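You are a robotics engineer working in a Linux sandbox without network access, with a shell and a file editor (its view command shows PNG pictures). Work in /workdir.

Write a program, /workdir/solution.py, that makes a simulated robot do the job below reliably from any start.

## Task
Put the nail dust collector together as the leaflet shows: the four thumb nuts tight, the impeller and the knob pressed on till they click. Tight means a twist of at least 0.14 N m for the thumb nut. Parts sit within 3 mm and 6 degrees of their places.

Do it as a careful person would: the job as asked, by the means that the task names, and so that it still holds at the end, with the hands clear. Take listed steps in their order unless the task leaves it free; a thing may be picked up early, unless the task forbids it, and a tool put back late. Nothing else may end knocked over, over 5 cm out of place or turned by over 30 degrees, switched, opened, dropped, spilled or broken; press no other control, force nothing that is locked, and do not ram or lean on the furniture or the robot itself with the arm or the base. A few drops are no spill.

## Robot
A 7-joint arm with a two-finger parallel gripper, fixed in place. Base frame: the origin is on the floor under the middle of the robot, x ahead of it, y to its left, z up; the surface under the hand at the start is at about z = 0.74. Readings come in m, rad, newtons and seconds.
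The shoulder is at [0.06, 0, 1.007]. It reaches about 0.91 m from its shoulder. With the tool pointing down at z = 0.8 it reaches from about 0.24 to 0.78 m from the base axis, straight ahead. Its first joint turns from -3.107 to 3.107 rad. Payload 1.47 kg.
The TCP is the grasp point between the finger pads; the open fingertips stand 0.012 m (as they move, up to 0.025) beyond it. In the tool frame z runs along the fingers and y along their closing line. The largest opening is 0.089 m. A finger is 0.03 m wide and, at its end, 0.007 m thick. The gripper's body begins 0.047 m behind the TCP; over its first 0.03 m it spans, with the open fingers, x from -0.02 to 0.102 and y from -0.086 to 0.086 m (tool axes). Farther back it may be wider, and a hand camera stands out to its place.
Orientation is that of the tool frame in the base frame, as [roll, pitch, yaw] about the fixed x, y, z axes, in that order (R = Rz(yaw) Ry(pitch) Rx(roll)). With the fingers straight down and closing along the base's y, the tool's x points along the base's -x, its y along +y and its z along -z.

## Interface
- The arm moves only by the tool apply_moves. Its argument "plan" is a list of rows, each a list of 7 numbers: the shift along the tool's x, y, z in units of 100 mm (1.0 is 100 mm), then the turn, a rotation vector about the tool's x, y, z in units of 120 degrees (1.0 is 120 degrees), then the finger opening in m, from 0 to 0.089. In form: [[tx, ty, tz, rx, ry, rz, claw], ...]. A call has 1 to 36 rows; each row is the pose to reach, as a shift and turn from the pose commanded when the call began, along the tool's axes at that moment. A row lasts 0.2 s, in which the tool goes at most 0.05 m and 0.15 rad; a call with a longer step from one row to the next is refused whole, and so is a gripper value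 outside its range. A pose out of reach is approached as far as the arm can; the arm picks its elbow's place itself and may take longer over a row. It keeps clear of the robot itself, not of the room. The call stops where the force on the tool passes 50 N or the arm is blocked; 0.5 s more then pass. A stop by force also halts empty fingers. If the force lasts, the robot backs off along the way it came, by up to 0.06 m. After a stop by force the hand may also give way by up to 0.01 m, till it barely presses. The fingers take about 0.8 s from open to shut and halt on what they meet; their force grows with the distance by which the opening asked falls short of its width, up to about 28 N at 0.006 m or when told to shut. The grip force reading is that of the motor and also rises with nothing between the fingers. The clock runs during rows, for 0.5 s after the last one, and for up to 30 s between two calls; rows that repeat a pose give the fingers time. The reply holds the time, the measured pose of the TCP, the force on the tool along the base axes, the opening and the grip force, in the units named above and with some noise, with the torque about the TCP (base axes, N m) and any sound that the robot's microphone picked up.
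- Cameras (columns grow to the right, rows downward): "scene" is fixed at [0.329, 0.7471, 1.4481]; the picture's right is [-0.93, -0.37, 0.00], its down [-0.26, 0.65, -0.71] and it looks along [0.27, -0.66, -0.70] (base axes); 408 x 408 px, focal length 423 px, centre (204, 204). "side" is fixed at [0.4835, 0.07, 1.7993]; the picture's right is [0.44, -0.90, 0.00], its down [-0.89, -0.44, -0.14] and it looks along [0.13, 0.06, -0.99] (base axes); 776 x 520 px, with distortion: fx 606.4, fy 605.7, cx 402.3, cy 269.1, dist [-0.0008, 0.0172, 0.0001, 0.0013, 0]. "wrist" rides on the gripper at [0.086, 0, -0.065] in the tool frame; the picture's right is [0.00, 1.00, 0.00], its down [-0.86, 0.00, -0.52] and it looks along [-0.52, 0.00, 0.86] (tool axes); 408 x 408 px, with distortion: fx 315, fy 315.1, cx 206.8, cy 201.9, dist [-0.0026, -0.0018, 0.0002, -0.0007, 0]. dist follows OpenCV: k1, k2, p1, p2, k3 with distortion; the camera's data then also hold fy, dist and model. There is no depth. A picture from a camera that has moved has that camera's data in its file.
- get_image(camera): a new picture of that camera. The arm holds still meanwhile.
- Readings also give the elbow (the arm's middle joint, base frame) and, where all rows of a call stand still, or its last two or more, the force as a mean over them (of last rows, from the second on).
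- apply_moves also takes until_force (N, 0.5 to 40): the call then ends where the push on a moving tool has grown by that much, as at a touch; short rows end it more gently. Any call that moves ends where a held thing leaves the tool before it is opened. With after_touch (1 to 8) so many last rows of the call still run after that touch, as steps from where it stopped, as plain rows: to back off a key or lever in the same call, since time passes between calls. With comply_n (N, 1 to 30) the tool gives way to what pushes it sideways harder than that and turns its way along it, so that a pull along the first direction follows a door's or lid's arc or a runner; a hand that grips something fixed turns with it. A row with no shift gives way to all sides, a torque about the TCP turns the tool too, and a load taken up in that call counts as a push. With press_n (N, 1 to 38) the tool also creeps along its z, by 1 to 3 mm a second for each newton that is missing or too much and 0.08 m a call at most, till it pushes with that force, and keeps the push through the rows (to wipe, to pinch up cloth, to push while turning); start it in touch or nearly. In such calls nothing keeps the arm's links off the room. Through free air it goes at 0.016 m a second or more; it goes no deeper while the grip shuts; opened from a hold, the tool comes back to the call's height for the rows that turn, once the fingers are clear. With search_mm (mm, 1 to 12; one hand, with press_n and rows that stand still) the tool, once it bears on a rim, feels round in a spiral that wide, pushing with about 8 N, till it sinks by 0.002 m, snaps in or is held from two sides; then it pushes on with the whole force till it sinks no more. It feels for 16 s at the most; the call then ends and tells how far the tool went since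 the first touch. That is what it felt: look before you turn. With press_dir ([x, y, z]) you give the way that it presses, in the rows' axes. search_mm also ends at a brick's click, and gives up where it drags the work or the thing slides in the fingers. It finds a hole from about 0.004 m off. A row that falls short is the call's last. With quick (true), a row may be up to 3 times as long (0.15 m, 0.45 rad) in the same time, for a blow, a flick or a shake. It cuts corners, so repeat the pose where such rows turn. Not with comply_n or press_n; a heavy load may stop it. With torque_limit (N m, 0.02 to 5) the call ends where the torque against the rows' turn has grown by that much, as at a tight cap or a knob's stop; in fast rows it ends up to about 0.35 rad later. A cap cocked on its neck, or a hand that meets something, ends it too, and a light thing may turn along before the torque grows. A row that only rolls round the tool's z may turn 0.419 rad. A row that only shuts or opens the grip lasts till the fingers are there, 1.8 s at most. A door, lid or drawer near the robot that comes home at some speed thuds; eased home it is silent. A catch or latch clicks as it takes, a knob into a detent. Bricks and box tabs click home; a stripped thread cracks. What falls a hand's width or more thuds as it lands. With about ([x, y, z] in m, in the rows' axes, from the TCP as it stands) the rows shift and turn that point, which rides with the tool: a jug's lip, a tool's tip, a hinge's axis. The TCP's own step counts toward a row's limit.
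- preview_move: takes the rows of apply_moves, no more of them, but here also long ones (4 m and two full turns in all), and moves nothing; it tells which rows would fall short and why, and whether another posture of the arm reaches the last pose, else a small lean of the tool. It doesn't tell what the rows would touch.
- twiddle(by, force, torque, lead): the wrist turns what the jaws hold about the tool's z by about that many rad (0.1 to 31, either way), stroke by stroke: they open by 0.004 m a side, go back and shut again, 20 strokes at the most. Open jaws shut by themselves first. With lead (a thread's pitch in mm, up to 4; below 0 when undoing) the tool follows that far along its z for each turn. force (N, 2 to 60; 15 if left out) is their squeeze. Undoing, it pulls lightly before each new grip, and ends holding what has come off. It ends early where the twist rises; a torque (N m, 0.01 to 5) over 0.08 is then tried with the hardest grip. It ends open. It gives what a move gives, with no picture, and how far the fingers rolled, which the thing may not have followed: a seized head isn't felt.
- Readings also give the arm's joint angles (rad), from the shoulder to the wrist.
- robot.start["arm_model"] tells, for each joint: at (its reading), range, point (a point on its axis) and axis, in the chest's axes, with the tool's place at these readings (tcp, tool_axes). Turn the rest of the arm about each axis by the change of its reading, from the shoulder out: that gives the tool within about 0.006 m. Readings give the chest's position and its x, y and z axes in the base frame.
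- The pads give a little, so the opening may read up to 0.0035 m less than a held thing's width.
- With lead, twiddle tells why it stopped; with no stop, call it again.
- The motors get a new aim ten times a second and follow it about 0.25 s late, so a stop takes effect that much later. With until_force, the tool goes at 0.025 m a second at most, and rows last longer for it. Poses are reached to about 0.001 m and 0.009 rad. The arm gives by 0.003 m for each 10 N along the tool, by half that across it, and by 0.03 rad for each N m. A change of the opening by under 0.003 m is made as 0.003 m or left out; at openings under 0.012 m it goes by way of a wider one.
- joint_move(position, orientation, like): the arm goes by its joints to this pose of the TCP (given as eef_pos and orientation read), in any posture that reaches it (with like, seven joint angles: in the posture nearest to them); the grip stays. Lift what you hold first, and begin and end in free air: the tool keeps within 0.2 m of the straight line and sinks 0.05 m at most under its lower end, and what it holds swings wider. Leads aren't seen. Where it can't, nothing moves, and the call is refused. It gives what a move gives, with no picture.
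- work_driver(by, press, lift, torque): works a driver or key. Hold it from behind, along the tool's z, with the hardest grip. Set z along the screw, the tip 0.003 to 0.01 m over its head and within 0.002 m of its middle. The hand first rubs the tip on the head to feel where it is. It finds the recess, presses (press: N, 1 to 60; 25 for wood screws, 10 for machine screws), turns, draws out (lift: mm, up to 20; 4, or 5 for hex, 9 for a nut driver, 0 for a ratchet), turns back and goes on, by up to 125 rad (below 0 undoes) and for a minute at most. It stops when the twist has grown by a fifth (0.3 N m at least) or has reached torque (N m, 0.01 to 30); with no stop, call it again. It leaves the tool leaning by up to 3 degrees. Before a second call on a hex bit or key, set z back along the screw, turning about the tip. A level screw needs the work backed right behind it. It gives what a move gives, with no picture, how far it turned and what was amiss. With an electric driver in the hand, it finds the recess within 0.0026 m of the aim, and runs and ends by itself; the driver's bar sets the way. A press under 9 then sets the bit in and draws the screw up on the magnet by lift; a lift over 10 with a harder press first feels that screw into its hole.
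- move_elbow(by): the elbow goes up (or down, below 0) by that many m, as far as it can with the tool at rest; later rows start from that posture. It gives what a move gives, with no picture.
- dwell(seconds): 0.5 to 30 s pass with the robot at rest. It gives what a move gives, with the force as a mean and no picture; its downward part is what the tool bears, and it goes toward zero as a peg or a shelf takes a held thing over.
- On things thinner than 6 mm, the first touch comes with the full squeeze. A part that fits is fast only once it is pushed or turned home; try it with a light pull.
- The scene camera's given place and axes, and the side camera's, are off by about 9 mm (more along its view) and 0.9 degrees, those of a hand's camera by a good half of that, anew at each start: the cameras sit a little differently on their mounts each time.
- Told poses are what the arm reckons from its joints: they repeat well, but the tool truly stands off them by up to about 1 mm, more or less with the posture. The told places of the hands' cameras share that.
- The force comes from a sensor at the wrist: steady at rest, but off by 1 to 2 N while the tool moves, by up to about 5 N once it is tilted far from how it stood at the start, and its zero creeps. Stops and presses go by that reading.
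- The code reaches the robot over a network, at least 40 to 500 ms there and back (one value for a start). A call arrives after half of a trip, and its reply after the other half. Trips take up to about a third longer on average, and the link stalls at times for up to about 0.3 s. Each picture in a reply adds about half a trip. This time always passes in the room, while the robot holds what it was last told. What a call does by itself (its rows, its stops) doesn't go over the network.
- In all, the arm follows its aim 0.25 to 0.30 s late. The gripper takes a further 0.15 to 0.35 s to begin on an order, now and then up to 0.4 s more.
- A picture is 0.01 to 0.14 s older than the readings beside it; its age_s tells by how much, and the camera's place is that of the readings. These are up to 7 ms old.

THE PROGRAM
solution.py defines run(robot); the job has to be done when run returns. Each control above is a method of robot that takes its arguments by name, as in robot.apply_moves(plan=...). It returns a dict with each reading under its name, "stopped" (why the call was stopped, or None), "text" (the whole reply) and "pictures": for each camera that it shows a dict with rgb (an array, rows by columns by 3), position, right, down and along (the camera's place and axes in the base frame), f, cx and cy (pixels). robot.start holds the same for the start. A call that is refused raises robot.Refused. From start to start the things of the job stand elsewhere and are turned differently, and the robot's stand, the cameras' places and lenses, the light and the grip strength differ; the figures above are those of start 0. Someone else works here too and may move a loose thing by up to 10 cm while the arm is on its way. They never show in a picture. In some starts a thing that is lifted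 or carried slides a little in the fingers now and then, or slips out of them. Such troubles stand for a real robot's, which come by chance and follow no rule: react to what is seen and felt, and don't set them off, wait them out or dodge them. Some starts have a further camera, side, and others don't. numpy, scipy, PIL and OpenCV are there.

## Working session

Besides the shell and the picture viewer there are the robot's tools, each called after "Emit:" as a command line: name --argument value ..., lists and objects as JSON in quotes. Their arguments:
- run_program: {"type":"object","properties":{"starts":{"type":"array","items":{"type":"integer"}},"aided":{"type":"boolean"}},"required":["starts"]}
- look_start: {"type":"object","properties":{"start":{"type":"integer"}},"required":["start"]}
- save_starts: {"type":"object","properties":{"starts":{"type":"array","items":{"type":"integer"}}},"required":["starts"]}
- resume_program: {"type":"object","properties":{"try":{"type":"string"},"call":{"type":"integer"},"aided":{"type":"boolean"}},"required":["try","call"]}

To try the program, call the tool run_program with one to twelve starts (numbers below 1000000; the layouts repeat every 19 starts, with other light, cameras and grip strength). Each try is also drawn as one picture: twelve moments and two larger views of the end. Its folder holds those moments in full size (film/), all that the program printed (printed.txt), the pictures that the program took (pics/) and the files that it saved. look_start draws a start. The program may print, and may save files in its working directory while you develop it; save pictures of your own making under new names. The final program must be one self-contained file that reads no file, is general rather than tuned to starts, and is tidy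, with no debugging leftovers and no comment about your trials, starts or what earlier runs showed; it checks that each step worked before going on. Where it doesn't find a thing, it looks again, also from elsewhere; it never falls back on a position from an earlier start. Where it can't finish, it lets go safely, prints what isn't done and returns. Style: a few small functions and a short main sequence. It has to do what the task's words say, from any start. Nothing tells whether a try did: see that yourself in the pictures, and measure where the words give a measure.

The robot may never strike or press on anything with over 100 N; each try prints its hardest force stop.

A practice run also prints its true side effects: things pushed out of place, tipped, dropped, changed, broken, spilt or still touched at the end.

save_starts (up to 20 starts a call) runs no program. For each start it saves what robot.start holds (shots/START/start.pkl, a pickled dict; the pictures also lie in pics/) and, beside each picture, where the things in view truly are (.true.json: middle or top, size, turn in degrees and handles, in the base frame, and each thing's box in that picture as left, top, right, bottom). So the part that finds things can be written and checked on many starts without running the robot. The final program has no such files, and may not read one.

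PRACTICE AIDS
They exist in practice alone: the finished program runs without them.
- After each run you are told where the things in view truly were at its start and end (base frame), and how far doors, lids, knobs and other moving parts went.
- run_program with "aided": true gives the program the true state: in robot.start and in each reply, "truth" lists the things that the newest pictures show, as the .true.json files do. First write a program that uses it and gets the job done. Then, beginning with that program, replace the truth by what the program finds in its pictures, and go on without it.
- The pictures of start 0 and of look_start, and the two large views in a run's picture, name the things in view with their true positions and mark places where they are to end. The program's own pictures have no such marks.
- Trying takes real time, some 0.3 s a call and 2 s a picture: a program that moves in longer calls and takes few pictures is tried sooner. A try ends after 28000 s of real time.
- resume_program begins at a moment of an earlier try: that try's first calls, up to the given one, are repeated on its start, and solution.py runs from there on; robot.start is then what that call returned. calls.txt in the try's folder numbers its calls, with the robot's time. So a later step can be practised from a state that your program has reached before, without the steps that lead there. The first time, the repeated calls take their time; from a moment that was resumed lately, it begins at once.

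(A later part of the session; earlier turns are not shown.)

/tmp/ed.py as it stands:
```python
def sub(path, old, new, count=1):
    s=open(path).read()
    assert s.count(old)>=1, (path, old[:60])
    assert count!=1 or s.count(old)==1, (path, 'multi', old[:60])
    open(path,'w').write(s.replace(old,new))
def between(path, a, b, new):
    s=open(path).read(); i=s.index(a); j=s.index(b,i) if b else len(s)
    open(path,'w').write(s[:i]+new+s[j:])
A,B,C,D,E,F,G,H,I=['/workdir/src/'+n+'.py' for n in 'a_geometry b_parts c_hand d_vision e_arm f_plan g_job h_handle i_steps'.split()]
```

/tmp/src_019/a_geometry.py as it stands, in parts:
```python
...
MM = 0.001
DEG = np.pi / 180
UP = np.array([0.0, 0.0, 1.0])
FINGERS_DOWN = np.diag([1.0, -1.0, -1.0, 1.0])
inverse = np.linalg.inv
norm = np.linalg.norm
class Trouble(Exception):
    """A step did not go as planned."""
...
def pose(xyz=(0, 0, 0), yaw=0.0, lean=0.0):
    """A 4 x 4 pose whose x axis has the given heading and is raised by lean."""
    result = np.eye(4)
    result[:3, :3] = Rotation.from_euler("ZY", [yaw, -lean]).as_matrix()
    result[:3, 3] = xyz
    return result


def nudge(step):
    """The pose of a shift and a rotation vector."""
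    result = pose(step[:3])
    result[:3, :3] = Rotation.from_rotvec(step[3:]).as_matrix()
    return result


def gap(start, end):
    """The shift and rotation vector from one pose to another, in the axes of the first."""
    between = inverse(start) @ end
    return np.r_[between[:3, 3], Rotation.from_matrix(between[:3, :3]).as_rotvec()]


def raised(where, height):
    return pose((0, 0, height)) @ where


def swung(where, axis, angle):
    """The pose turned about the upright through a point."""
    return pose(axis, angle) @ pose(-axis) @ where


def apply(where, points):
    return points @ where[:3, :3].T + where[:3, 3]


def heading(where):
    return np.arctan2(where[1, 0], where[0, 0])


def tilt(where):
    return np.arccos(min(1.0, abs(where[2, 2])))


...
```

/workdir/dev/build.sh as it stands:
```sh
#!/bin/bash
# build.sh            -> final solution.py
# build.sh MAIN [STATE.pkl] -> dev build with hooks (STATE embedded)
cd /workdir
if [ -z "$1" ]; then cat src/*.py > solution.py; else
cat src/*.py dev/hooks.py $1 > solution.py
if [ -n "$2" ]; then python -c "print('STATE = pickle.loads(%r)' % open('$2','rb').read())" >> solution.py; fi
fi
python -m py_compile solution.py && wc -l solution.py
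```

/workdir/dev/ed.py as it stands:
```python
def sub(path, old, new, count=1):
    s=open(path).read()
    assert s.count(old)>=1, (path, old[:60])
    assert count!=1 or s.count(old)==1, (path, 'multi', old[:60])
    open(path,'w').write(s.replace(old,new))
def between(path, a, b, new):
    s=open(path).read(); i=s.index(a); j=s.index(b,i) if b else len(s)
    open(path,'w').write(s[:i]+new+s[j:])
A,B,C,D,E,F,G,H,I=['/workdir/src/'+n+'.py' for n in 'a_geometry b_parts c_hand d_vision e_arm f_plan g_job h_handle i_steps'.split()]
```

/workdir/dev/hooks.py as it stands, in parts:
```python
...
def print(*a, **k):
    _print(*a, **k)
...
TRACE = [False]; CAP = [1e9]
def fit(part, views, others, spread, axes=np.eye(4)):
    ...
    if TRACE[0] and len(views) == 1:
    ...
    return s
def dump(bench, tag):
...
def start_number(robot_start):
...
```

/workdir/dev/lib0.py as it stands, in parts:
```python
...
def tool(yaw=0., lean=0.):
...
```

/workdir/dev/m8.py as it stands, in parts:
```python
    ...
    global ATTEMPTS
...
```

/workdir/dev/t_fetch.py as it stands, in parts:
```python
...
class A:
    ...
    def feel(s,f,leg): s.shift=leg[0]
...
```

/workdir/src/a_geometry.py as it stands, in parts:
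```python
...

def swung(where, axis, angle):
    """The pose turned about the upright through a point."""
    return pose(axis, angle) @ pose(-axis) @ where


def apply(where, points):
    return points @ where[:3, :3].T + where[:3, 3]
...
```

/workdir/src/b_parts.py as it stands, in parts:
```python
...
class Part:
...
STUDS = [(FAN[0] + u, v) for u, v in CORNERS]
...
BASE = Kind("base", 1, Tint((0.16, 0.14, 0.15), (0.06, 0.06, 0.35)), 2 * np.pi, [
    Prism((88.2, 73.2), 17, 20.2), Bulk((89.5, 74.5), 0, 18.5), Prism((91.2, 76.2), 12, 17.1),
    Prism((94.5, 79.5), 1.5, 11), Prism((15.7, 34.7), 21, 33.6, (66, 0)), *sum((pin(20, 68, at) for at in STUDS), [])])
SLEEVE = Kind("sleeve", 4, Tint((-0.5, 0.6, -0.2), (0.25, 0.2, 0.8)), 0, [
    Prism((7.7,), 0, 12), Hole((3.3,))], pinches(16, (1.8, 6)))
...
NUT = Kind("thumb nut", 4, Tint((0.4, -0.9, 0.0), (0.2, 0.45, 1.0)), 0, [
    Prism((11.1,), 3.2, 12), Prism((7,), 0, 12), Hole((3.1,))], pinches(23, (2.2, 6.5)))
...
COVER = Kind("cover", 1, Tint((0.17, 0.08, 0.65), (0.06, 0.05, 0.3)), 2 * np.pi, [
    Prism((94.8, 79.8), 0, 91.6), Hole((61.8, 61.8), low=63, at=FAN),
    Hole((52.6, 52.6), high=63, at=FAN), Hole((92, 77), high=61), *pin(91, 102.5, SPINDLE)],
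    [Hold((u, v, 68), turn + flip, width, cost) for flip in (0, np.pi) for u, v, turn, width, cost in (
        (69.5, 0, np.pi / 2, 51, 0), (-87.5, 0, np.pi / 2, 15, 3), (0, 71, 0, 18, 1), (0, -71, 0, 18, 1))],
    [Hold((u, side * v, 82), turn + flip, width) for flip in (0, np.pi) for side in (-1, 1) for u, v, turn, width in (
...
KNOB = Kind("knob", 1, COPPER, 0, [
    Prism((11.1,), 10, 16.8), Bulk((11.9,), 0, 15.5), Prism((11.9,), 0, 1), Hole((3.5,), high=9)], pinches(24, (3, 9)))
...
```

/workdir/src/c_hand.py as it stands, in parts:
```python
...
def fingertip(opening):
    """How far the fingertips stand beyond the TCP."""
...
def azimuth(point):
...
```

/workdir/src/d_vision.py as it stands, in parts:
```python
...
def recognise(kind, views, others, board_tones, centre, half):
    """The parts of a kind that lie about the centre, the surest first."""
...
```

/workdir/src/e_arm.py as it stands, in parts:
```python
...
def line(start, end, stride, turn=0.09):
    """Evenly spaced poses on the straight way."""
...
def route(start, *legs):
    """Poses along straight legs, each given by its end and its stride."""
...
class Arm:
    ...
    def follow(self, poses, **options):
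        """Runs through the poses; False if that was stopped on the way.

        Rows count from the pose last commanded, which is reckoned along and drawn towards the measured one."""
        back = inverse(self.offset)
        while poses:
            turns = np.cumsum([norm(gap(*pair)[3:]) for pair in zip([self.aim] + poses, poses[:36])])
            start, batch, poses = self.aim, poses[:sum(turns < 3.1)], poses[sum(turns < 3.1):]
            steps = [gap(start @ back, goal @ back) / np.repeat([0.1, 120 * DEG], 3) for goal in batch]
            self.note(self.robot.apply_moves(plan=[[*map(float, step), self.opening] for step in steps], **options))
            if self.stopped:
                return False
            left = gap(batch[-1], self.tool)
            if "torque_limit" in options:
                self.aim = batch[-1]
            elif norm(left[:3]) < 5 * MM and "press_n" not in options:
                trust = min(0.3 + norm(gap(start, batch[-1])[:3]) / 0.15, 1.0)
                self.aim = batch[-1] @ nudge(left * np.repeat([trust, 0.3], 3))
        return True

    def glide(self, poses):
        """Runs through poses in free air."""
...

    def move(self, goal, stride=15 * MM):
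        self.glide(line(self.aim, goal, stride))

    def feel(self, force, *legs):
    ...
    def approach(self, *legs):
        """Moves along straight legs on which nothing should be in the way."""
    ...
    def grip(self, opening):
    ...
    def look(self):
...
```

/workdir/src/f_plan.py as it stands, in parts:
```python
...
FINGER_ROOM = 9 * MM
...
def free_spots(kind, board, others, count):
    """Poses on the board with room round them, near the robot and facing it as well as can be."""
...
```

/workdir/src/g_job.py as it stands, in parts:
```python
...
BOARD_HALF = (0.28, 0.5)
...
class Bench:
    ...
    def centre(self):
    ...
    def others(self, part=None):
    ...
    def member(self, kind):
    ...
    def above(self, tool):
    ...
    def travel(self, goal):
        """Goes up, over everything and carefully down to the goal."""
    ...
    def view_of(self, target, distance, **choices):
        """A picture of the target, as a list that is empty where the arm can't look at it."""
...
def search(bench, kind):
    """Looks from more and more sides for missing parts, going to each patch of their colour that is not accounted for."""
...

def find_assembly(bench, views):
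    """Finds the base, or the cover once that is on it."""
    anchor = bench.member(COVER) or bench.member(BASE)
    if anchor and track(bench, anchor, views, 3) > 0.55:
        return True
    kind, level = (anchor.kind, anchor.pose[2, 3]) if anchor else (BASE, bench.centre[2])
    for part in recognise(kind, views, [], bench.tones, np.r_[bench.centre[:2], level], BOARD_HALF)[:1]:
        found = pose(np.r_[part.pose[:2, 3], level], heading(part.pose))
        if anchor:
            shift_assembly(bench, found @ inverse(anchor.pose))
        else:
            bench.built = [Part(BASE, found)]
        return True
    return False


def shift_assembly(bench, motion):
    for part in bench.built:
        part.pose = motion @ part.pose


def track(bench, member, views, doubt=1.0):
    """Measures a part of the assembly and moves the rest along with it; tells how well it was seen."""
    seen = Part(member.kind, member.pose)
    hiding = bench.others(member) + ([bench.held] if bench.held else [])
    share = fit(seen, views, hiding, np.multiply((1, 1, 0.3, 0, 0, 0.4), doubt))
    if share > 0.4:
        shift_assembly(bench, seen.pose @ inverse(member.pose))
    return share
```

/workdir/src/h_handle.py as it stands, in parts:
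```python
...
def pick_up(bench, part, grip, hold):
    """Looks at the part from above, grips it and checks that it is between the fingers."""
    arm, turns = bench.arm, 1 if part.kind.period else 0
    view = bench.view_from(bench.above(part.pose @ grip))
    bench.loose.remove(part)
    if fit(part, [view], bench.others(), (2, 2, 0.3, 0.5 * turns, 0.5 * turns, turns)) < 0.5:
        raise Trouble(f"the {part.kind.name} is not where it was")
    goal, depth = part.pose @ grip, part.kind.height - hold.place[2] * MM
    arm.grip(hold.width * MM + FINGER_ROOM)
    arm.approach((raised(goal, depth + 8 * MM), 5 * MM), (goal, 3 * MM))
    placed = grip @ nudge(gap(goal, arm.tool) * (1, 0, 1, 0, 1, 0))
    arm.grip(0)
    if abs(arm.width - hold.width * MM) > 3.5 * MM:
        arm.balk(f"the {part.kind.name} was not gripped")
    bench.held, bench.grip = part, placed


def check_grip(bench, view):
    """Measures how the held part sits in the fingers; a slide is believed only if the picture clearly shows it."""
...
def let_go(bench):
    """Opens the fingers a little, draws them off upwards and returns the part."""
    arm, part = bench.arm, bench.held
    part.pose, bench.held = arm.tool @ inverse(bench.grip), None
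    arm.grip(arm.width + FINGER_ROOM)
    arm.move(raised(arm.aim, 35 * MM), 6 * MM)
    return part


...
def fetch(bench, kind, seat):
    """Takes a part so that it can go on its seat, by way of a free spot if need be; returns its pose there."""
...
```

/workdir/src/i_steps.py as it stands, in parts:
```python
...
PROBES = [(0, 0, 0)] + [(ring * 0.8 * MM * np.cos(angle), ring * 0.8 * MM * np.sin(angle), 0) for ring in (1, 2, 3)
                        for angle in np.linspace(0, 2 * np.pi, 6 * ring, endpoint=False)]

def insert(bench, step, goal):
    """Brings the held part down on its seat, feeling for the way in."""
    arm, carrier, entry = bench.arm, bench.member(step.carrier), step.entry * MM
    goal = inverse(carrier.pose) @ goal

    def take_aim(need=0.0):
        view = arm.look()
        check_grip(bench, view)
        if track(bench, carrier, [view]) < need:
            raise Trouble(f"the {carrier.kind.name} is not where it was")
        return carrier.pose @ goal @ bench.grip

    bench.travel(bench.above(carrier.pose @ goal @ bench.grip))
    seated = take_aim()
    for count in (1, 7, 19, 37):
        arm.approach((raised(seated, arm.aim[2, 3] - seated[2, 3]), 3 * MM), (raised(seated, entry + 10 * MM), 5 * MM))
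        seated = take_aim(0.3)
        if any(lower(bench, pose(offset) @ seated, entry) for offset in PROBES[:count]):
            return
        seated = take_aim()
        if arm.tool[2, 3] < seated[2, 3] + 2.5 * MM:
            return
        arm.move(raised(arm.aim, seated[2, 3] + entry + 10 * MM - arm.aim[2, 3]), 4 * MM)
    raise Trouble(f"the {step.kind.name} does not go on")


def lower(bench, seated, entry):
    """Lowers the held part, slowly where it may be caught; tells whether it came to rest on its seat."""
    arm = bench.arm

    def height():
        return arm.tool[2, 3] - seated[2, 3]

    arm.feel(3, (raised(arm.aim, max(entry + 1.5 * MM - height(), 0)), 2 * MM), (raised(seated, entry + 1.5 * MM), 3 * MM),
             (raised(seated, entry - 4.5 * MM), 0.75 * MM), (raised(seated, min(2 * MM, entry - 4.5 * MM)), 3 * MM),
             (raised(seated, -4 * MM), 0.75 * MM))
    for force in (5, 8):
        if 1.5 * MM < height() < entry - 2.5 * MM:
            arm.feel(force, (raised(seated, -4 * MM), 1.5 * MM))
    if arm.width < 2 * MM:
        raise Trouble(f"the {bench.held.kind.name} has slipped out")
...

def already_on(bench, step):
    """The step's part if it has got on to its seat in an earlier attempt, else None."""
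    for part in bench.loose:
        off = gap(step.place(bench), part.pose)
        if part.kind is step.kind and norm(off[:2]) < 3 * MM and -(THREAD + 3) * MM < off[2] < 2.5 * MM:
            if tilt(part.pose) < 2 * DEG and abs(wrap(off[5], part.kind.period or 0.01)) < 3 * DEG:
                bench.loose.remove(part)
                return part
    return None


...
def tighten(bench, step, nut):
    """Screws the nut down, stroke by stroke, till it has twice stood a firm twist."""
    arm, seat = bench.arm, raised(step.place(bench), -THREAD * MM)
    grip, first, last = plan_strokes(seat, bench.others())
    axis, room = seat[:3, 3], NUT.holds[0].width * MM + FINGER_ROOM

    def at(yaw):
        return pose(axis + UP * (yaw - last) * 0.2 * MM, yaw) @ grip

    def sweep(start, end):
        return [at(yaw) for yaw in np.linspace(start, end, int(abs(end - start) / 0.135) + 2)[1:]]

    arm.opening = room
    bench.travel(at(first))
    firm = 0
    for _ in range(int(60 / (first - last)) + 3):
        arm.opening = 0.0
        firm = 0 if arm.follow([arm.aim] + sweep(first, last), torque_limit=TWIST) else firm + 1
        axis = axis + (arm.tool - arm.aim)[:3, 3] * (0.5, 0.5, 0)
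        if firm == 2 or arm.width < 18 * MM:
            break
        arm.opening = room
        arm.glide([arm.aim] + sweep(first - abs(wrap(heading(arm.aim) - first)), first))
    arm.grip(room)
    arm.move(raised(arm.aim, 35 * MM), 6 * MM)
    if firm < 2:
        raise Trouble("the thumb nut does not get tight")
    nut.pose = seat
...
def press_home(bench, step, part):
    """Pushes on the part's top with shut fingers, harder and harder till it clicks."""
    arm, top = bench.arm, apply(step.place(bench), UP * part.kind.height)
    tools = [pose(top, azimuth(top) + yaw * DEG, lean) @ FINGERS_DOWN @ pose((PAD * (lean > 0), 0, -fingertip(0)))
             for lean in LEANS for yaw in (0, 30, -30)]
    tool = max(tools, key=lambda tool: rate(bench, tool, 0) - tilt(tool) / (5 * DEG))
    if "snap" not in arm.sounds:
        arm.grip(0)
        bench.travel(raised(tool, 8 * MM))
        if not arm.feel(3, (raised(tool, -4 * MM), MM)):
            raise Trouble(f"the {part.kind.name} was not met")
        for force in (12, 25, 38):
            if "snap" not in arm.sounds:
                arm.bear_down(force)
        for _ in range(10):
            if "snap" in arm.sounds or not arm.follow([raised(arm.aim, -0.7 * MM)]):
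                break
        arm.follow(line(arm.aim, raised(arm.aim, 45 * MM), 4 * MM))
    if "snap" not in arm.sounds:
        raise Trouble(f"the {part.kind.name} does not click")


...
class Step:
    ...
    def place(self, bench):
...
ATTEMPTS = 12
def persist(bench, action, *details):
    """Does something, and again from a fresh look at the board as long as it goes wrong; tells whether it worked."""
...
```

```bash
cd /workdir && grep -E "^(168|169|170|171|619|620|621) " runs/020_start3/calls.log | cut -c1-420; grep -E "^(168|169|170|171)[ :]" runs/020_start3/calls.txt | cut -c1-500 | head; head -c 600 runs/020_start3/calls.txt
```

```text
168 apply {'plan': 5, 'until_force': 5} t=506.7 p=[0.7619, 0.2631, 0.8415] o=[-3.141, -0.316, 0.272] F=[0.3, 0.5, 0.5] T=[0.07, -0.04, 0.04] w=0.0224 q=[0.614, 0.951, -0.412, 1.147, 0.405, 0.801, -0.094] stopped in row 5: the force on the tool changed by as much as was asked; the commanded pose now lies on the row's line, as far along as the tool got
169 apply {'plan': 5, 'until_force': 8} t=508.6 p=[0.762, 0.263, 0.8414] o=[-3.141, -0.314, 0.265] F=[-1.6, 0.4, 6.4] T=[0.01, 0.02, 0.05] w=0.0224 q=[0.614, 0.953, -0.414, 1.143, 0.403, 0.805, -0.086] 
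170 apply {'plan': 1} t=510.7 p=[0.7619, 0.2629, 0.8412] o=[-3.141, -0.314, 0.265] F=[0.1, -0.2, 0.1] T=[0.02, 0.0, 0.04] w=0.0316 q=[0.616, 0.951, -0.414, 1.145, 0.403, 0.803, -0.086] mean force: [0.17, -0.09, 0.39]
171 apply {'plan': 6} t=513.0 p=[0.7613, 0.2621, 0.8702] o=[3.141, -0.307, 0.265] F=[0.1, -0.1, 0.1] T=[0.01, 0.02, 0.03] w=0.0316 q=[0.613, 0.918, -0.421, 1.115, 0.382, 0.871, -0.073] 
619 apply {'plan': 7, 'until_force': 8} t=2160.5 p=[0.6849, 0.1321, 0.8811] o=[-3.115, -0.002, 0.211] F=[-4.0, -0.5, 5.3] T=[-0.12, -0.22, -0.01] w=0.0236 q=[0.136, 0.658, 0.089, 1.367, -0.031, 1.117, 0.01] 
620 apply {'plan': 1} t=2162.6 p=[0.6848, 0.1321, 0.8812] o=[-3.115, 0.0, 0.211] F=[-1.4, 0.6, -0.2] T=[-0.07, -0.26, -0.01] w=0.0328 q=[0.136, 0.658, 0.089, 1.365, -0.031, 1.122, 0.01] mean force: [-1.36, 0.35, 0.02]
621 apply {'plan': 6} t=2164.8 p=[0.6844, 0.1323, 0.9119] o=[-3.115, 0.0, 0.211] F=[-1.6, 0.9, -0.4] T=[-0.12, -0.3, -0.02] w=0.0328 q=[0.138, 0.634, 0.089, 1.316, -0.028, 1.196, 0.01] 
168 506.7 s apply_moves
169 508.6 s apply_moves
170 510.7 s apply_moves
171 513.0 s apply_moves
1 3.5 s joint_move
2 8.8 s apply_moves
3 9.3 s get_image
4 14.2 s apply_moves
5 14.7 s get_image
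6 19.2 s apply_moves
7 19.8 s get_image
8 27.7 s apply_moves
9 28.2 s get_image
10 32.7 s apply_moves
11 33.2 s get_image
12 39.8 s apply_moves
13 40.2 s get_image
14 44.8 s apply_moves
15 45.3 s get_image
16 65.8 s apply_moves
17 66.3 s get_image
18 71.2 s apply_moves
19 71.7 s get_image
20 76.0 s apply_moves
21 76.4 s get_image
22 83.7 s apply_moves
23 84.2 s get_image
24 88.0 s apply_moves
25 88.6 s get_image
26 118.0 s apply_moves
27 118.6 s get_image
28 121.0 s apply_moves
29 127.5 s apply_mov
```

```bash
cd /workdir && awk '/Setback: something/{print p} {p=$0}' runs/020_start5/calls.log | cut -c1-330;  awk '/Setback: something/{print pp} {pp=p; p=$0}' runs/020_start5/calls.log | cut -c1-200; grep -l "something is in" runs/*/calls.log; ls runs/020_start5/film runs/020_start5/pics | head -20
```

```text
65 apply {'plan': 24, 'until_force': 5} t=207.6 p=[0.6991, 0.1735, 0.799] o=[3.141, 0.0, -0.101] F=[-0.3, 0.0, 1.0] T=[-0.04, 0.01, 0.0] w=0.0248 q=[0.361, 0.855, -0.145, 1.276, 0.127, 1.019, 0.3] stopped in row 24: the force on the tool changed by as much as was asked; the commanded pose now lies on the row's line, as far along
81 apply {'plan': 24, 'until_force': 5} t=262.4 p=[0.6988, 0.1733, 0.799] o=[3.136, 0.0, -0.096] F=[-0.3, -0.1, 1.2] T=[-0.01, 0.02, -0.01] w=0.0245 q=[0.342, 0.852, -0.115, 1.278, 0.096, 1.018, 0.314] stopped in row 24: the force on the tool changed by as much as was asked; the commanded pose now lies on the row's line, as far 
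97 apply {'plan': 24, 'until_force': 5} t=317.8 p=[0.6987, 0.1743, 0.7989] o=[3.14, -0.002, -0.096] F=[-0.1, 0.1, 1.1] T=[-0.05, 0.06, -0.01] w=0.0241 q=[0.302, 0.848, -0.052, 1.283, 0.042, 1.011, 0.342] stopped in row 24: the force on the tool changed by as much as was asked; the commanded pose now lies on the row's line, as fa
64 apply {'plan': 1} t=201.7 p=[0.6993, 0.1739, 0.8931] o=[-3.14, -0.002, -0.11] F=[0.0, 0.1, 0.3] T=[-0.01, 0.01, 0.01] w=0.0248 q=[0.367, 0.754, -0.162, 1.176, 0.119, 1.218, 0.316] mean force: [0.11
80 apply {'plan': 1} t=256.6 p=[0.6993, 0.1735, 0.893] o=[-3.136, 0.002, -0.096] F=[0.4, 0.0, 0.3] T=[0.01, 0.06, 0.02] w=0.0245 q=[0.316, 0.75, -0.084, 1.175, 0.066, 1.218, 0.328] mean force: [0.26, 
96 apply {'plan': 1} t=312.0 p=[0.6992, 0.1735, 0.8927] o=[3.14, -0.004, -0.096] F=[0.4, 0.2, 0.2] T=[-0.03, 0.05, 0.02] w=0.0234 q=[0.302, 0.749, -0.058, 1.178, 0.04, 1.213, 0.342] mean force: [0.43,
runs/019_start10/calls.log
runs/020_start18/calls.log
runs/020_start5/calls.log
runs/020_start5/film:
00_0s.png
01_26s.png
02_64s.png
03_83s.png
04_105s.png
05_120s.png
06_147s.png
07_166s.png
08_199s.png
09_244s.png
10_276s.png
11_326s.png

runs/020_start5/pics:
000_scene.json
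000_scene.png
000_side.json
000_side.png
000_wrist.json
```

```bash
cd /workdir && cp -r src /tmp/src_020 && python - <<'E'
exec(open('/workdir/dev/ed.py').read())
sub(A,'''def swung(where, axis, angle):
    """The pose turned about the upright through a point."""
    return pose(axis, angle) @ pose(-axis) @ where


''','''def levelled(where, height):
    return pose((*where[:2, 3], height), heading(where))


''')
sub(E,'''            left = gap(batch[-1], self.tool)
            if "torque_limit" in options:
                self.aim = batch[-1]
            elif norm(left[:3]) < 5 * MM and "press_n" not in options:
                trust = min(0.3 + norm(gap(start, batch[-1])[:3]) / 0.15, 1.0)
                self.aim = batch[-1] @ nudge(left * np.repeat([trust, 0.3], 3))
''','''            if "torque_limit" in options:
                self.aim = batch[-1]
            elif "press_n" not in options:
                trust = min(0.3 + norm(gap(start, batch[-1])[:3]) / 0.15, 1.0)
                self.aim = batch[-1] @ nudge(gap(batch[-1], self.tool) * np.repeat([trust, 0.3], 3))
''')
sub(E,'''    def move(self, goal, stride=15 * MM):
        self.glide(line(self.aim, goal, stride))
''','''    def rise(self, height):
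        if not self.follow(line(self.aim, raised(self.aim, height), 5 * MM)):
            raise Trouble(f"the arm was stopped: {self.stopped}")
''')
sub(H,"    arm.move(raised(arm.aim, 35 * MM), 6 * MM)\n","    arm.rise(35 * MM)\n")
sub(I,"    arm.move(raised(arm.aim, 35 * MM), 6 * MM)\n","    arm.rise(35 * MM)\n")
sub(I,"        axis = axis + (arm.tool - arm.aim)[:3, 3] * (0.5, 0.5, 0)\n","")
sub(I,'''    axis, room = seat[:3, 3], NUT.holds[0].width * MM + FINGER_ROOM
''','''    room = NUT.holds[0].width * MM + FINGER_ROOM
''')
sub(I,"pose(axis + UP * (yaw - last) * 0.2 * MM, yaw)","pose(seat[:3, 3] + UP * (yaw - last) * 0.2 * MM, yaw)")
between(I,"def insert(","def already_on(",'''def insert(bench, step, goal):
    """Brings the held part down on its seat, feeling for the way in."""
    arm, carrier, entry = bench.arm, bench.member(step.carrier), step.entry * MM
    goal = inverse(carrier.pose) @ goal

    def seated():
        return carrier.pose @ goal @ bench.grip

    def take_aim(need=0.0):
        view = arm.look()
        check_grip(bench, view)
        if track(bench, carrier, [view]) < need:
            raise Trouble(f"the {carrier.kind.name} is not where it was")
        return arm.tool[2, 3] - seated()[2, 3]

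    bench.travel(bench.above(seated()))
    height = take_aim()
    for count in (1, 7, 19, 37):
        arm.approach((raised(seated(), max(height, entry + 10 * MM)), 3 * MM), (raised(seated(), entry + 10 * MM), 5 * MM))
        take_aim(0.3)
        if any(lower(bench, pose(offset) @ seated(), entry) for offset in PROBES[:count]):
            return
        if (height := take_aim()) < 2.5 * MM:
            return
        arm.rise(entry + 10 * MM - height)
    raise Trouble(f"the {step.kind.name} does not go on")


def lower(bench, seated, entry):
    """Lowers the held part, slowly where it may be caught; tells whether it came to rest on its seat.

    A part that is met too early hangs lower in the fingers than was thought."""
    arm = bench.arm

    def height():
        return arm.tool[2, 3] - seated[2, 3]

    arm.feel(3, (raised(arm.aim, max(entry + 1.5 * MM - height(), 0)), 2 * MM), (raised(seated, entry + 1.5 * MM), 3 * MM),
             (raised(seated, entry - 4.5 * MM), 0.75 * MM), (raised(seated, min(2 * MM, entry - 4.5 * MM)), 3 * MM),
             (raised(seated, -4 * MM), 0.75 * MM))
    for force in (5, 8):
        if 1.5 * MM < height() < entry - 2.5 * MM:
            arm.feel(force, (raised(seated, -4 * MM), 1.5 * MM))
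    if arm.width < 2 * MM:
        raise Trouble(f"the {bench.held.kind.name} has slipped out")
    if height() > entry + MM:
        bench.grip = raised(bench.grip, height() - entry)
    return height() < 2.5 * MM


def check_seat(bench, step, part, sunk=0):
    """Makes sure by a picture that the part sits where it belongs."""
    turns, view = 1 if part.kind.period else 0, bench.arm.look()
    seated = inverse(step.place(bench)) @ part.pose
    track(bench, bench.member(step.carrier), [view])
    place, part.pose = raised(step.place(bench), -sunk * MM), step.place(bench) @ seated
    share = fit(part, [view], bench.others(), (0.7, 0.7, 1.5, turns, turns, turns))
    off = gap(place, part.pose)
    if share < 0.5 or max(norm(off[:2]), abs(off[2])) > 2.5 * MM or tilt(part.pose) > 2 * DEG:
        raise Trouble(f"the {part.kind.name} does not sit right")
    part.pose = levelled(part.pose @ pose(UP * part.kind.face), place[2, 3])


''')
sub(I,"        arm.follow(line(arm.aim, raised(arm.aim, 45 * MM), 4 * MM))\n","        arm.follow(line(arm.aim, raised(arm.aim, 45 * MM), 4 * MM))\n")
sub(I,'''                bench.loose.remove(part)
                return part
''','''                bench.loose.remove(part)
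                return Part(part.kind, levelled(part.pose, step.place(bench)[2, 3]))
''')
between(G,"def find_assembly(",None,'''def find_assembly(bench, views):
    """Finds the base, or the cover once that is on it."""
    anchor = bench.member(COVER) or bench.member(BASE)
    if anchor and track(bench, anchor, views, (2, 6, 15)) > 0.6:
        return True
    kind, level = (anchor.kind, anchor.pose[2, 3]) if anchor else (BASE, bench.centre[2])
    for part in recognise(kind, views, [], bench.tones, np.r_[bench.centre[:2], level], BOARD_HALF)[:1]:
        if anchor:
            shift_assembly(bench, anchor, part.pose)
        else:
            bench.built = [Part(BASE, levelled(part.pose, level))]
        return True
    return False


def shift_assembly(bench, member, where):
    """Moves the assembly over the board so that one of its parts is at the given pose."""
    motion = levelled(where, member.pose[2, 3]) @ inverse(member.pose)
    for part in bench.built:
        part.pose = motion @ part.pose


def track(bench, member, views, doubts=(1, 5)):
    """Measures a part of the assembly and moves the rest along with it; tells how well it was seen."""
    hiding, best, where = bench.others(member) + ([bench.held] if bench.held else []), 0.0, member.pose
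    for doubt in doubts:
        seen = Part(member.kind, member.pose)
        if (share := fit(seen, views, hiding, (doubt, doubt, 0.4, 0, 0, 0.4 * doubt))) > best + 0.08:
            best, where = share, seen.pose
    if best > 0.4:
        shift_assembly(bench, member, where)
    return best
''')
E
grep -n "swung\|\.move(" src/*.py dev/hooks.py dev/m8.py
cat > dev/m9.py <<'E'
def toss(bench, kind, lean):
    search(bench, kind)
    spot = min(free_spots(kind, bench.board, bench.others(), 200), key=lambda s: norm(s[:3, 3] - bench.centre - (0.0, 0.12, 0)))
    fetch(bench, kind, spot)
    print('fetched', kind.name, file=SPY.f)
    bench.travel(pose(spot[:3, 3] + 0.07 * UP, azimuth(spot[:3, 3]) + 70 * DEG, lean * DEG) @ FINGERS_DOWN)
    bench.held = None; bench.arm.grip(0.05)
def probe(bench, opening, points):
    arm = bench.arm; base = bench.member(BASE); top = apply(base.pose, np.r_[STUDS[3], 68] * MM); tip = fingertip(opening)
    at = lambda x, y, depth: pose(top, heading(base.pose) + np.pi / 2 + PYAW) @ FINGERS_DOWN @ pose((-x * MM, -y * MM, depth * MM - tip))
    bench.travel(at(0, 0, -25)); arm.grip(opening); last = (0, 0)
    for x, y in points:
        arm.glide(route(arm.aim, (at(*last, -6), 6 * MM), (at(x, y, -6), 6 * MM))); last = (x, y)
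        hit = arm.feel(2, (at(x, y, 45), 2 * MM))
        loc = apply(inverse(arm.tool), top) / MM
        print('probe', opening, (x, y), hit, np.round([loc[0], loc[1], tip / MM - loc[2]], 1).tolist(), arm.width, file=SPY.f)
    arm.glide(route(arm.aim, (at(*last, -25), 6 * MM)))
PYAW = 0
def dev_main(bench):
    global ATTEMPTS
    n = start_number(SPY.start); ATTEMPTS = 3
    persist(bench, get_ready); dump(bench, 'r'); CAP[0] = 1700
    if n == 12:
        for opening in (0.025,):
            h = opening / 2 / MM
            probe(bench, opening, [(0, h + 2.5 + d) for d in (3, 6, 7, 8, 9, 10, 11, 12, 14, 16, 18, 20, 23, 26, 30, 35, 40)] + [(s * (2.5 + x), h + y) for s in (1, -1) for y in (3, 12, 25) for x in (14, 16, 18, 20)] + [(x, 0) for x in (0, 20, -20)])
            track(bench, bench.member(BASE), bench.view_of(bench.member(BASE).middle, .25))
    else:
        rng = np.random.default_rng(n); TRACE[0] = True
        for i in range(15):
            persist(bench, toss, [NUT, KNOB, SLEEVE][(i // 2 + n) % 3], rng.uniform(25, 50)); dump(bench, f't{i}')
E
dev/build.sh dev/m9.py
```

```text
1452 solution.py
```

```bash
cd /workdir && python - <<'E'
exec(open('/workdir/dev/ed.py').read())
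sub(I,"arm.rise(entry + 10 * MM - height)","arm.rise(10 * MM + max(entry - height, 0))")
sub('/workdir/dev/m9.py',"PYAW = 0","PYAW = -np.pi / 2")
sub('/workdir/dev/m9.py',"pose((-x * MM, -y * MM,","pose((-x * MM, y * MM,")
E
dev/build.sh dev/m9.py
```

```text
1452 solution.py
```

Emit:
run_program --starts '[12,1,4,8,11,15]' --aided true

```text
start 12: the program ran to its end; ended at 432 s after 109 calls; force stops 0; side effects: none; picture: runs/021_start12/film.png
truly, at the start (base frame, m): damper sleeve middle [0.496, 0.097, 0.754], turned 144.0 degrees; damper sleeve middle [0.517, 0.188, 0.754], turned -1.0 degrees; damper sleeve middle [0.481, 0.136, 0.754], turned -91.0 degrees; damper sleeve middle [0.488, 0.052, 0.754], turned -90.0 degrees; fan frame middle [0.458, 0.377, 0.76], turned -90.0 degrees; collector cover middle [0.649, 0.348, 0.799], turned -94.0 degrees; pleated filter middle [0.638, -0.133, 0.758], turned -90.0 degrees; intake grille middle [0.478, -0.153, 0.758], turned -97.0 degrees; thumb nut middle [0.433, 0.187, 0.754], turned -90.0 degrees; thumb nut middle [0.433, 0.142, 0.754], turned -90.0 degrees; thumb nut middle [0.528, -0.048, 0.754], turned -40.0 degrees; thumb nut middle [0.445, 0.045, 0.754], turned 174.0 degrees; impeller middle [0.443, 0.257, 0.761], turned -90.0 degrees; speed knob middle [0.581, -0.028, 0.756], turned -20.0 degrees; collector work board middle [0.553, 0.102, 0.744], turned -90.0 degrees; collector base middle [0.618, 0.102, 0.782], turned -90.0 degrees
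truly, at the end (base frame, m): damper sleeve middle [0.496, 0.097, 0.754], turned 144.0 degrees; damper sleeve middle [0.517, 0.188, 0.754], turned -1.0 degrees; damper sleeve middle [0.446, 0.098, 0.754], turned -89.0 degrees; damper sleeve middle [0.488, 0.052, 0.754], turned -90.0 degrees; fan frame middle [0.458, 0.377, 0.76], turned -90.0 degrees; collector cover middle [0.649, 0.348, 0.799], turned -94.0 degrees; pleated filter middle [0.638, -0.133, 0.758], turned -90.0 degrees; intake grille middle [0.478, -0.153, 0.758], turned -97.0 degrees; thumb nut middle [0.433, 0.187, 0.754], turned -90.0 degrees; thumb nut middle [0.433, 0.142, 0.754], turned -90.0 degrees; thumb nut middle [0.528, -0.048, 0.754], turned -40.0 degrees; thumb nut middle [0.445, 0.045, 0.754], turned 174.0 degrees; impeller middle [0.443, 0.257, 0.761], turned -90.0 degrees; speed knob middle [0.581, -0.028, 0.756], turned -20.0 degrees; collector base middle [0.618, 0.102, 0.782], turned -90.0 degrees; collector work board middle [0.553, 0.102, 0.744], turned -90.0 degrees
r@15 end call 109 real 635

start 1: the program ran to its end; ended at 1025 s after 259 calls; force stops 0; side effects: none; picture: runs/021_start1/film.png
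truly, at the start (base frame, m): damper sleeve middle [0.45, 0.386, 0.754], turned 121.0 degrees; damper sleeve middle [0.488, 0.342, 0.754], turned -90.0 degrees; damper sleeve middle [0.488, 0.297, 0.754], turned -90.0 degrees; damper sleeve middle [0.488, 0.252, 0.754], turned -90.0 degrees; fan frame middle [0.435, 0.6, 0.76], turned -95.0 degrees; collector cover middle [0.626, 0.62, 0.799], turned -7.0 degrees; pleated filter middle [0.681, 0.069, 0.758], turned 109.0 degrees; intake grille middle [0.472, 0.055, 0.758], turned -111.0 degrees; thumb nut middle [0.542, 0.461, 0.754], turned 160.0 degrees; thumb nut middle [0.551, 0.163, 0.754], turned 156.0 degrees; thumb nut middle [0.446, 0.343, 0.754], turned -154.0 degrees; thumb nut middle [0.591, 0.46, 0.754], turned 67.0 degrees; impeller middle [0.443, 0.457, 0.761], turned -90.0 degrees; speed knob middle [0.458, 0.187, 0.756], turned -90.0 degrees; collector work board middle [0.553, 0.302, 0.744], turned -90.0 degrees; collector base middle [0.618, 0.302, 0.782], turned -90.0 degrees
truly, at the end (base frame, m): damper sleeve middle [0.613, 0.18, 0.754], turned 105.0 degrees; damper sleeve middle [0.554, 0.452, 0.766], turned -19.0 degrees; damper sleeve middle [0.565, 0.416, 0.756], turned 47.0 degrees; damper sleeve middle [0.488, 0.252, 0.754], turned -90.0 degrees; fan frame middle [0.435, 0.6, 0.76], turned -95.0 degrees; collector cover middle [0.626, 0.62, 0.799], turned -7.0 degrees; pleated filter middle [0.681, 0.069, 0.758], turned 109.0 degrees; intake grille middle [0.472, 0.055, 0.758], turned -111.0 degrees; thumb nut middle [0.501, 0.45, 0.754], turned -120.0 degrees; thumb nut middle [0.551, 0.163, 0.754], turned 156.0 degrees; thumb nut middle [0.446, 0.343, 0.754], turned -154.0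 degrees; thumb nut middle [0.554, 0.451, 0.754], turned 134.0 degrees; impeller middle [0.443, 0.457, 0.761], turned -90.0 degrees; speed knob middle [0.522, 0.506, 0.76], turned -11.0 degrees
r@15 t0@23 t1@42 t2@53 t3@71 t4@82 t5@101 t6@122 t7@156 t8@192 t9@232 Traceback (most recent call last):
  File "solution.py", line 688, in follow
    self.note(self.robot.apply_moves(plan=[[*map(float, step), self.opening] for step in steps], **options))
              ~~~~~~~~~~~~~~~~~~~~~~^^^^^^^^^^^^^^^^^^^^^^^^^^^^^^^^^^^^^^^^^^^^^^^^^^^^^^^^^^^^^^^^^^^^^^^
  File "solution.py", line 1347, in call
    if time.time() - T0 > CAP[0]: raise RuntimeError('time cap')
                                  ^^^^^^^^^^^^^^^^^^^^^^^^^^^^^^
RuntimeError: time cap

end call 259 real 1701

start 4: the program ran to its end; ended at 852 s after 226 calls; force stops 0; side effects: none; picture: runs/021_start4/film.png
truly, at the start (base frame, m): damper sleeve middle [0.538, 0.237, 0.754], turned -90.0 degrees; damper sleeve middle [0.538, 0.192, 0.754], turned -90.0 degrees; damper sleeve middle [0.549, 0.063, 0.754], turned -134.0 degrees; damper sleeve middle [0.538, 0.102, 0.754], turned -90.0 degrees; fan frame middle [0.48, 0.475, 0.76], turned 73.0 degrees; collector cover middle [0.678, 0.387, 0.799], turned -90.0 degrees; pleated filter middle [0.688, -0.083, 0.758], turned -90.0 degrees; intake grille middle [0.518, -0.068, 0.758], turned 6.0 degrees; thumb nut middle [0.561, 0.317, 0.754], turned -35.0 degrees; thumb nut middle [0.483, 0.192, 0.754], turned -90.0 degrees; thumb nut middle [0.483, 0.147, 0.754], turned -90.0 degrees; thumb nut middle [0.483, 0.102, 0.754], turned -90.0 degrees; impeller middle [0.493, 0.307, 0.761], turned -90.0 degrees; speed knob middle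 [0.508, 0.037, 0.756], turned -90.0 degrees; collector work board middle [0.603, 0.152, 0.744], turned -90.0 degrees; collector base middle [0.668, 0.152, 0.782], turned -90.0 degrees
truly, at the end (base frame, m): damper sleeve middle [0.538, 0.237, 0.754], turned -90.0 degrees; damper sleeve middle [0.538, 0.192, 0.754], turned -90.0 degrees; damper sleeve middle [0.549, 0.063, 0.754], turned -134.0 degrees; damper sleeve middle [0.538, 0.102, 0.754], turned -90.0 degrees; fan frame middle [0.48, 0.475, 0.76], turned 73.0 degrees; collector cover middle [0.678, 0.387, 0.799], turned -90.0 degrees; pleated filter middle [0.688, -0.083, 0.758], turned -90.0 degrees; intake grille middle [0.518, -0.068, 0.758], turned 6.0 degrees; thumb nut middle [0.561, 0.317, 0.754], turned -35.0 degrees; thumb nut middle [0.483, 0.192, 0.754], turned -90.0 degrees; thumb nut middle [0.483, 0.147, 0.754], turned -90.0 degrees; thumb nut middle [0.483, 0.102, 0.754], turned -90.0 degrees; impeller middle [0.493, 0.307, 0.761], turned -90.0 degrees; speed knob middle [0.589, -0.169, 0.756], turned -105.0 degrees; collector base middle [0.668, 0.152, 0.782], turned -90.0 degrees; collector work board middle [0.603, 0.152, 0.744], turned -90.0 degrees
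r@15 Setback: the knob could not be taken in a fitting grip.
Setback: the knob could not be taken in a fitting grip.
Traceback (most recent call last):
  File "solution.py", line 743, in look
    reply = self.robot.get_image(camera="wrist")
  File "solution.py", line 1347, in call
    if time.time() - T0 > CAP[0]: raise RuntimeError('time cap')
                                  ^^^^^^^^^^^^^^^^^^^^^^^^^^^^^^
RuntimeError: time cap

end call 226 real 1715

start 8: the program ran to its end; ended at 1014 s after 267 calls; force stops 0; side effects: none; picture: runs/021_start8/film.png
truly, at the start (base frame, m): damper sleeve middle [0.488, 0.287, 0.754], turned -90.0 degrees; damper sleeve middle [0.496, 0.121, 0.754], turned 104.0 degrees; damper sleeve middle [0.463, 0.177, 0.754], turned -123.0 degrees; damper sleeve middle [0.45, 0.14, 0.754], turned -122.0 degrees; fan frame middle [0.442, 0.547, 0.76], turned 163.0 degrees; collector cover middle [0.628, 0.437, 0.799], turned -90.0 degrees; pleated filter middle [0.681, -0.035, 0.758], turned 83.0 degrees; intake grille middle [0.427, -0.04, 0.758], turned 71.0 degrees; thumb nut middle [0.433, 0.287, 0.754], turned -90.0 degrees; thumb nut middle [0.453, 0.081, 0.754], turned -170.0 degrees; thumb nut middle [0.496, 0.077, 0.754], turned 106.0 degrees; thumb nut middle [0.435, 0.221, 0.754], turned -136.0 degrees; impeller middle [0.443, 0.357, 0.761], turned -90.0 degrees; speed knob middle [0.612, 0.074, 0.756], turned -4.0 degrees; collector work board middle [0.553, 0.202, 0.744], turned -90.0 degrees; collector base middle [0.618, 0.202, 0.782], turned -90.0 degrees
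truly, at the end (base frame, m): damper sleeve middle [0.613, -0.121, 0.754], turned 75.0 degrees; damper sleeve middle [0.496, 0.121, 0.754], turned 104.0 degrees; damper sleeve middle [0.518, 0.338, 0.756], turned -58.0 degrees; damper sleeve middle [0.45, 0.14, 0.754], turned -122.0 degrees; fan frame middle [0.442, 0.547, 0.76], turned 163.0 degrees; collector cover middle [0.66, 0.452, 0.799], turned -81.0 degrees; pleated filter middle [0.681, -0.035, 0.758], turned 83.0 degrees; intake grille middle [0.427, -0.04, 0.758], turned 71.0 degrees; thumb nut middle [0.532, 0.351, 0.754], turned 80.0 degrees; thumb nut middle [0.453, 0.081, 0.754], turned -170.0 degrees; thumb nut middle [0.496, 0.077, 0.754], turned 106.0 degrees; thumb nut middle [0.435, 0.221, 0.754], turned -136.0 degrees; impeller middle [0.443, 0.357, 0.761], turned -90.0 degrees; speed knob middle [0.54, 0.332, 0.76], turned -68.0 degrees; collector base middle [0.618, 0.202, 0.782], turned -90.0 degrees; collector work board middle [0.553, 0.202, 0.744], turned -90.0 degrees
r@15 t0@24 t1@45 Setback: the arm was stopped: stopped in row 11: the held thing left the tool; the commanded pose is now the measured one.
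Setback: the thumb nut was not gripped.
t2@103 t3@123 t4@134 Setback: something is in the hand's way.
Setback: something is in the hand's way.
Setback: something is in the hand's way.
t5@229 t6@266 Traceback (most recent call last):
  File "solution.py", line 688, in follow
    self.note(self.robot.apply_moves(plan=[[*map(float, step), self.opening] for step in steps], **options))
              ~~~~~~~~~~~~~~~~~~~~~~^^^^^^^^^^^^^^^^^^^^^^^^^^^^^^^^^^^^^^^^^^^^^^^^^^^^^^^^^^^^^^^^^^^^^^^
  File "solution.py", line 1347, in call
    if time.time() - T0 > CAP[0]: raise RuntimeError('time cap')
                                  ^^^^^^^^^^^^^^^^^^^^^^^^^^^^^^
RuntimeError: time cap

end call 267 real 1708

start 11: the program ran to its end; ended at 1062 s after 304 calls; force stops 0; side effects: none; picture: runs/021_start11/film.png
truly, at the start (base frame, m): damper sleeve middle [0.488, 0.337, 0.754], turned -90.0 degrees; damper sleeve middle [0.478, 0.304, 0.754], turned 149.0 degrees; damper sleeve middle [0.488, 0.247, 0.754], turned -90.0 degrees; damper sleeve middle [0.497, 0.164, 0.754], turned -158.0 degrees; fan frame middle [0.456, 0.599, 0.76], turned -15.0 degrees; collector cover middle [0.633, 0.504, 0.799], turned -179.0 degrees; pleated filter middle [0.656, -0.004, 0.758], turned -10.0 degrees; intake grille middle [0.473, 0.017, 0.758], turned -90.0 degrees; thumb nut middle [0.453, 0.352, 0.754], turned 164.0 degrees; thumb nut middle [0.433, 0.292, 0.754], turned -90.0 degrees; thumb nut middle [0.433, 0.247, 0.754], turned -90.0 degrees; thumb nut middle [0.47, 0.117, 0.754], turned -69.0 degrees; impeller middle [0.456, 0.442, 0.761], turned 12.0 degrees; speed knob middle [0.447, 0.16, 0.756], turned 30.0 degrees; collector base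 middle [0.618, 0.252, 0.782], turned -90.0 degrees; collector work board middle [0.553, 0.252, 0.744], turned -90.0 degrees
truly, at the end (base frame, m): damper sleeve middle [0.583, 0.406, 0.754], turned -101.0 degrees; damper sleeve middle [0.534, 0.398, 0.754], turned -133.0 degrees; damper sleeve middle [0.488, 0.247, 0.754], turned -90.0 degrees; damper sleeve middle [0.497, 0.164, 0.754], turned -158.0 degrees; fan frame middle [0.456, 0.599, 0.76], turned -15.0 degrees; collector cover middle [0.633, 0.504, 0.799], turned -179.0 degrees; pleated filter middle [0.656, -0.004, 0.758], turned -10.0 degrees; intake grille middle [0.473, 0.017, 0.758], turned -90.0 degrees; thumb nut middle [0.587, 0.386, 0.754], turned 46.0 degrees; thumb nut middle [0.433, 0.292, 0.754], turned -90.0 degrees; thumb nut middle [0.433, 0.247, 0.754], turned -90.0 degrees; thumb nut middle [0.47, 0.117, 0.754], turned -69.0 degrees; impeller middle [0.456, 0.442, 0.761], turned 12.0 degrees; speed knob middle [0.557, 0.404, 0.756], turned 129.0 degrees; collector base middle [0.618, 0.252, 0.782], turned -90.0 degrees; collector work board middle [0.553, 0.252, 0.744], turned -90.0 degrees
r@15 t0@24 t1@46 t2@54 t3@78 t4@86 Setback: something is in the hand's way.
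Setback: the knob is out of reach.
Setback: something is in the hand's way.
t5@145 Setback: something is in the hand's way.
Setback: something is in the hand's way.
Setback: something is in the hand's way.
t6@208 Setback: something is in the hand's way.
Setback: something is in the hand's way.
t7@276 Setback: something is in the hand's way.
Traceback (most recent call last):
  File "solution.py", line 688, in follow
    self.note(self.robot.apply_moves(plan=[[*map(float, step), self.opening] for step in steps], **options))
              ~~~~~~~~~~~~~~~~~~~~~~^^^^^^^^^^^^^^^^^^^^^^^^^^^^^^^^^^^^^^^^^^^^^^^^^^^^^^^^^^^^^^^^^^^^^^^
  File "solution.py", line 1347, in call
    if time.time() - T0 > CAP[0]: raise RuntimeError('time cap')
                                  ^^^^^^^^^^^^^^^^^^^^^^^^^^^^^^
RuntimeError: time cap

end call 304 real 1700

start 15: the program ran to its end; ended at 954 s after 238 calls; force stops 0; side effects: none; picture: runs/021_start15/film.png
truly, at the start (base frame, m): damper sleeve middle [0.588, 0.237, 0.754], turned -90.0 degrees; damper sleeve middle [0.588, 0.192, 0.754], turned -90.0 degrees; damper sleeve middle [0.588, 0.147, 0.754], turned -90.0 degrees; damper sleeve middle [0.588, 0.102, 0.754], turned -90.0 degrees; fan frame middle [0.538, 0.488, 0.76], turned 135.0 degrees; collector cover middle [0.724, 0.426, 0.799], turned 3.0 degrees; pleated filter middle [0.73, -0.059, 0.758], turned -2.0 degrees; intake grille middle [0.547, -0.069, 0.758], turned 114.0 degrees; thumb nut middle [0.67, 0.286, 0.754], turned 144.0 degrees; thumb nut middle [0.612, 0.291, 0.754], turned -146.0 degrees; thumb nut middle [0.548, 0.196, 0.754], turned 18.0 degrees; thumb nut middle [0.533, 0.102, 0.754], turned -90.0 degrees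; impeller middle [0.543, 0.307, 0.761], turned -90.0 degrees; speed knob middle [0.553, 0.056, 0.756], turned 92.0 degrees; collector work board middle [0.653, 0.152, 0.744], turned -90.0 degrees; collector base middle [0.718, 0.152, 0.782], turned -90.0 degrees
truly, at the end (base frame, m): damper sleeve middle [0.614, -0.168, 0.754], turned -60.0 degrees; damper sleeve middle [0.586, 0.274, 0.754], turned 27.0 degrees; damper sleeve middle [0.588, 0.147, 0.754], turned -90.0 degrees; damper sleeve middle [0.588, 0.102, 0.754], turned -90.0 degrees; fan frame middle [0.538, 0.488, 0.76], turned 135.0 degrees; collector cover middle [0.724, 0.426, 0.799], turned 3.0 degrees; pleated filter middle [0.73, -0.059, 0.758], turned -2.0 degrees; intake grille middle [0.547, -0.069, 0.758], turned 114.0 degrees; thumb nut middle [0.655, 0.309, 0.759], turned 13.0 degrees; thumb nut middle [0.612, 0.291, 0.754], turned -146.0 degrees; thumb nut middle [0.548, 0.196, 0.754], turned 18.0 degrees; thumb nut middle [0.533, 0.102, 0.754], turned -90.0 degrees; impeller middle [0.543, 0.307, 0.761], turned -90.0 degrees; speed knob middle [0.672, 0.323, 0.76], turned 153.0 degrees; collector work board middle [0.653, 0.152, 0.744], turned -90.0 degrees; collector base middle [0.718, 0.152, 0.782], turned -90.0 degrees
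r@15 t0@24 t1@42 t2@53 t3@143 t4@151 t5@183 Setback: something is in the hand's way.
Setback: something is in the hand's way.
Traceback (most recent call last):
  File "solution.py", line 743, in look
    reply = self.robot.get_image(camera="wrist")
  File "solution.py", line 1347, in call
    if time.time() - T0 > CAP[0]: raise RuntimeError('time cap')
                                  ^^^^^^^^^^^^^^^^^^^^^^^^^^^^^^
RuntimeError: time cap

end call 238 real 1703
```

```bash
cd /workdir; grep "^probe" runs/021_start12/calls.log | cut -c13- | head -50
```

```text
(0, 18.0) True [0.1, -18.1, -0.6] 0.025
(0, 21.0) True [-0.4, -21.2, 2.3] 0.025
(0, 22.0) True [-0.2, -21.9, 7.3] 0.025
(0, 23.0) True [0.3, -22.9, 7.4] 0.025
(0, 24.0) True [-0.5, -24.1, 7.3] 0.025
(0, 25.0) True [-0.0, -25.1, 7.3] 0.025
(0, 26.0) True [0.1, -26.1, 7.4] 0.025
(0, 27.0) True [0.3, -26.7, 7.6] 0.025
(0, 29.0) True [-0.4, -29.1, 41.3] 0.025
(0, 31.0) True [0.3, -30.9, 43.5] 0.025
(0, 33.0) False [0.3, -32.8, 45.0] 0.025
(0, 35.0) False [-0.5, -35.6, 44.7] 0.025
(0, 38.0) False [-0.0, -37.9, 45.5] 0.025
(0, 41.0) False [0.1, -41.1, 45.7] 0.025
(0, 45.0) False [0.0, -45.1, 44.4] 0.025
(0, 50.0) False [-1.2, -49.6, 45.2] 0.025
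(0, 55.0) False [0.0, -54.6, 45.0] 0.025
(16.5, 15.5) False [16.7, -15.3, 45.0] 0.025
(18.5, 15.5) False [18.4, -15.4, 45.0] 0.025
(20.5, 15.5) False [20.3, -15.4, 45.2] 0.025
(22.5, 15.5) False [23.0, -15.7, 45.0] 0.025
(16.5, 24.5) False [16.0, -24.2, 44.4] 0.025
(18.5, 24.5) False [18.2, -24.5, 45.3] 0.025
(20.5, 24.5) False [19.8, -24.8, 45.0] 0.025
(22.5, 24.5) False [21.6, -25.0, 45.4] 0.025
(16.5, 37.5) False [16.9, -37.4, 44.9] 0.025
(18.5, 37.5) False [18.9, -37.7, 44.7] 0.025
(20.5, 37.5) False [21.4, -37.8, 44.7] 0.025
(22.5, 37.5) False [23.1, -37.5, 45.4] 0.025
(-16.5, 15.5) True [-16.5, -14.8, -0.5] 0.025
(-18.5, 15.5) True [-18.4, -15.7, -0.4] 0.025
(-20.5, 15.5) False [-21.5, -15.8, 44.7] 0.025
(-22.5, 15.5) False [-22.5, -15.6, 45.2] 0.025
(-16.5, 24.5) True [-16.7, -24.3, 39.6] 0.025
(-18.5, 24.5) False [-19.3, -25.0, 45.4] 0.025
(-20.5, 24.5) False [-19.7, -24.4, 44.8] 0.025
(-22.5, 24.5) False [-22.2, -24.5, 45.6] 0.025
(-16.5, 37.5) False [-16.1, -37.4, 44.9] 0.025
(-18.5, 37.5) False [-18.2, -37.5, 45.8] 0.025
(-20.5, 37.5) False [-20.5, -37.6, 45.2] 0.025
(-22.5, 37.5) False [-23.3, -37.9, 44.9] 0.025
(0, 0) False [0.4, -0.4, 44.7] 0.025
(20, 0) False [19.5, 0.0, 44.9] 0.025
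(-20, 0) False [-20.1, -0.0, 45.6] 0.025
```

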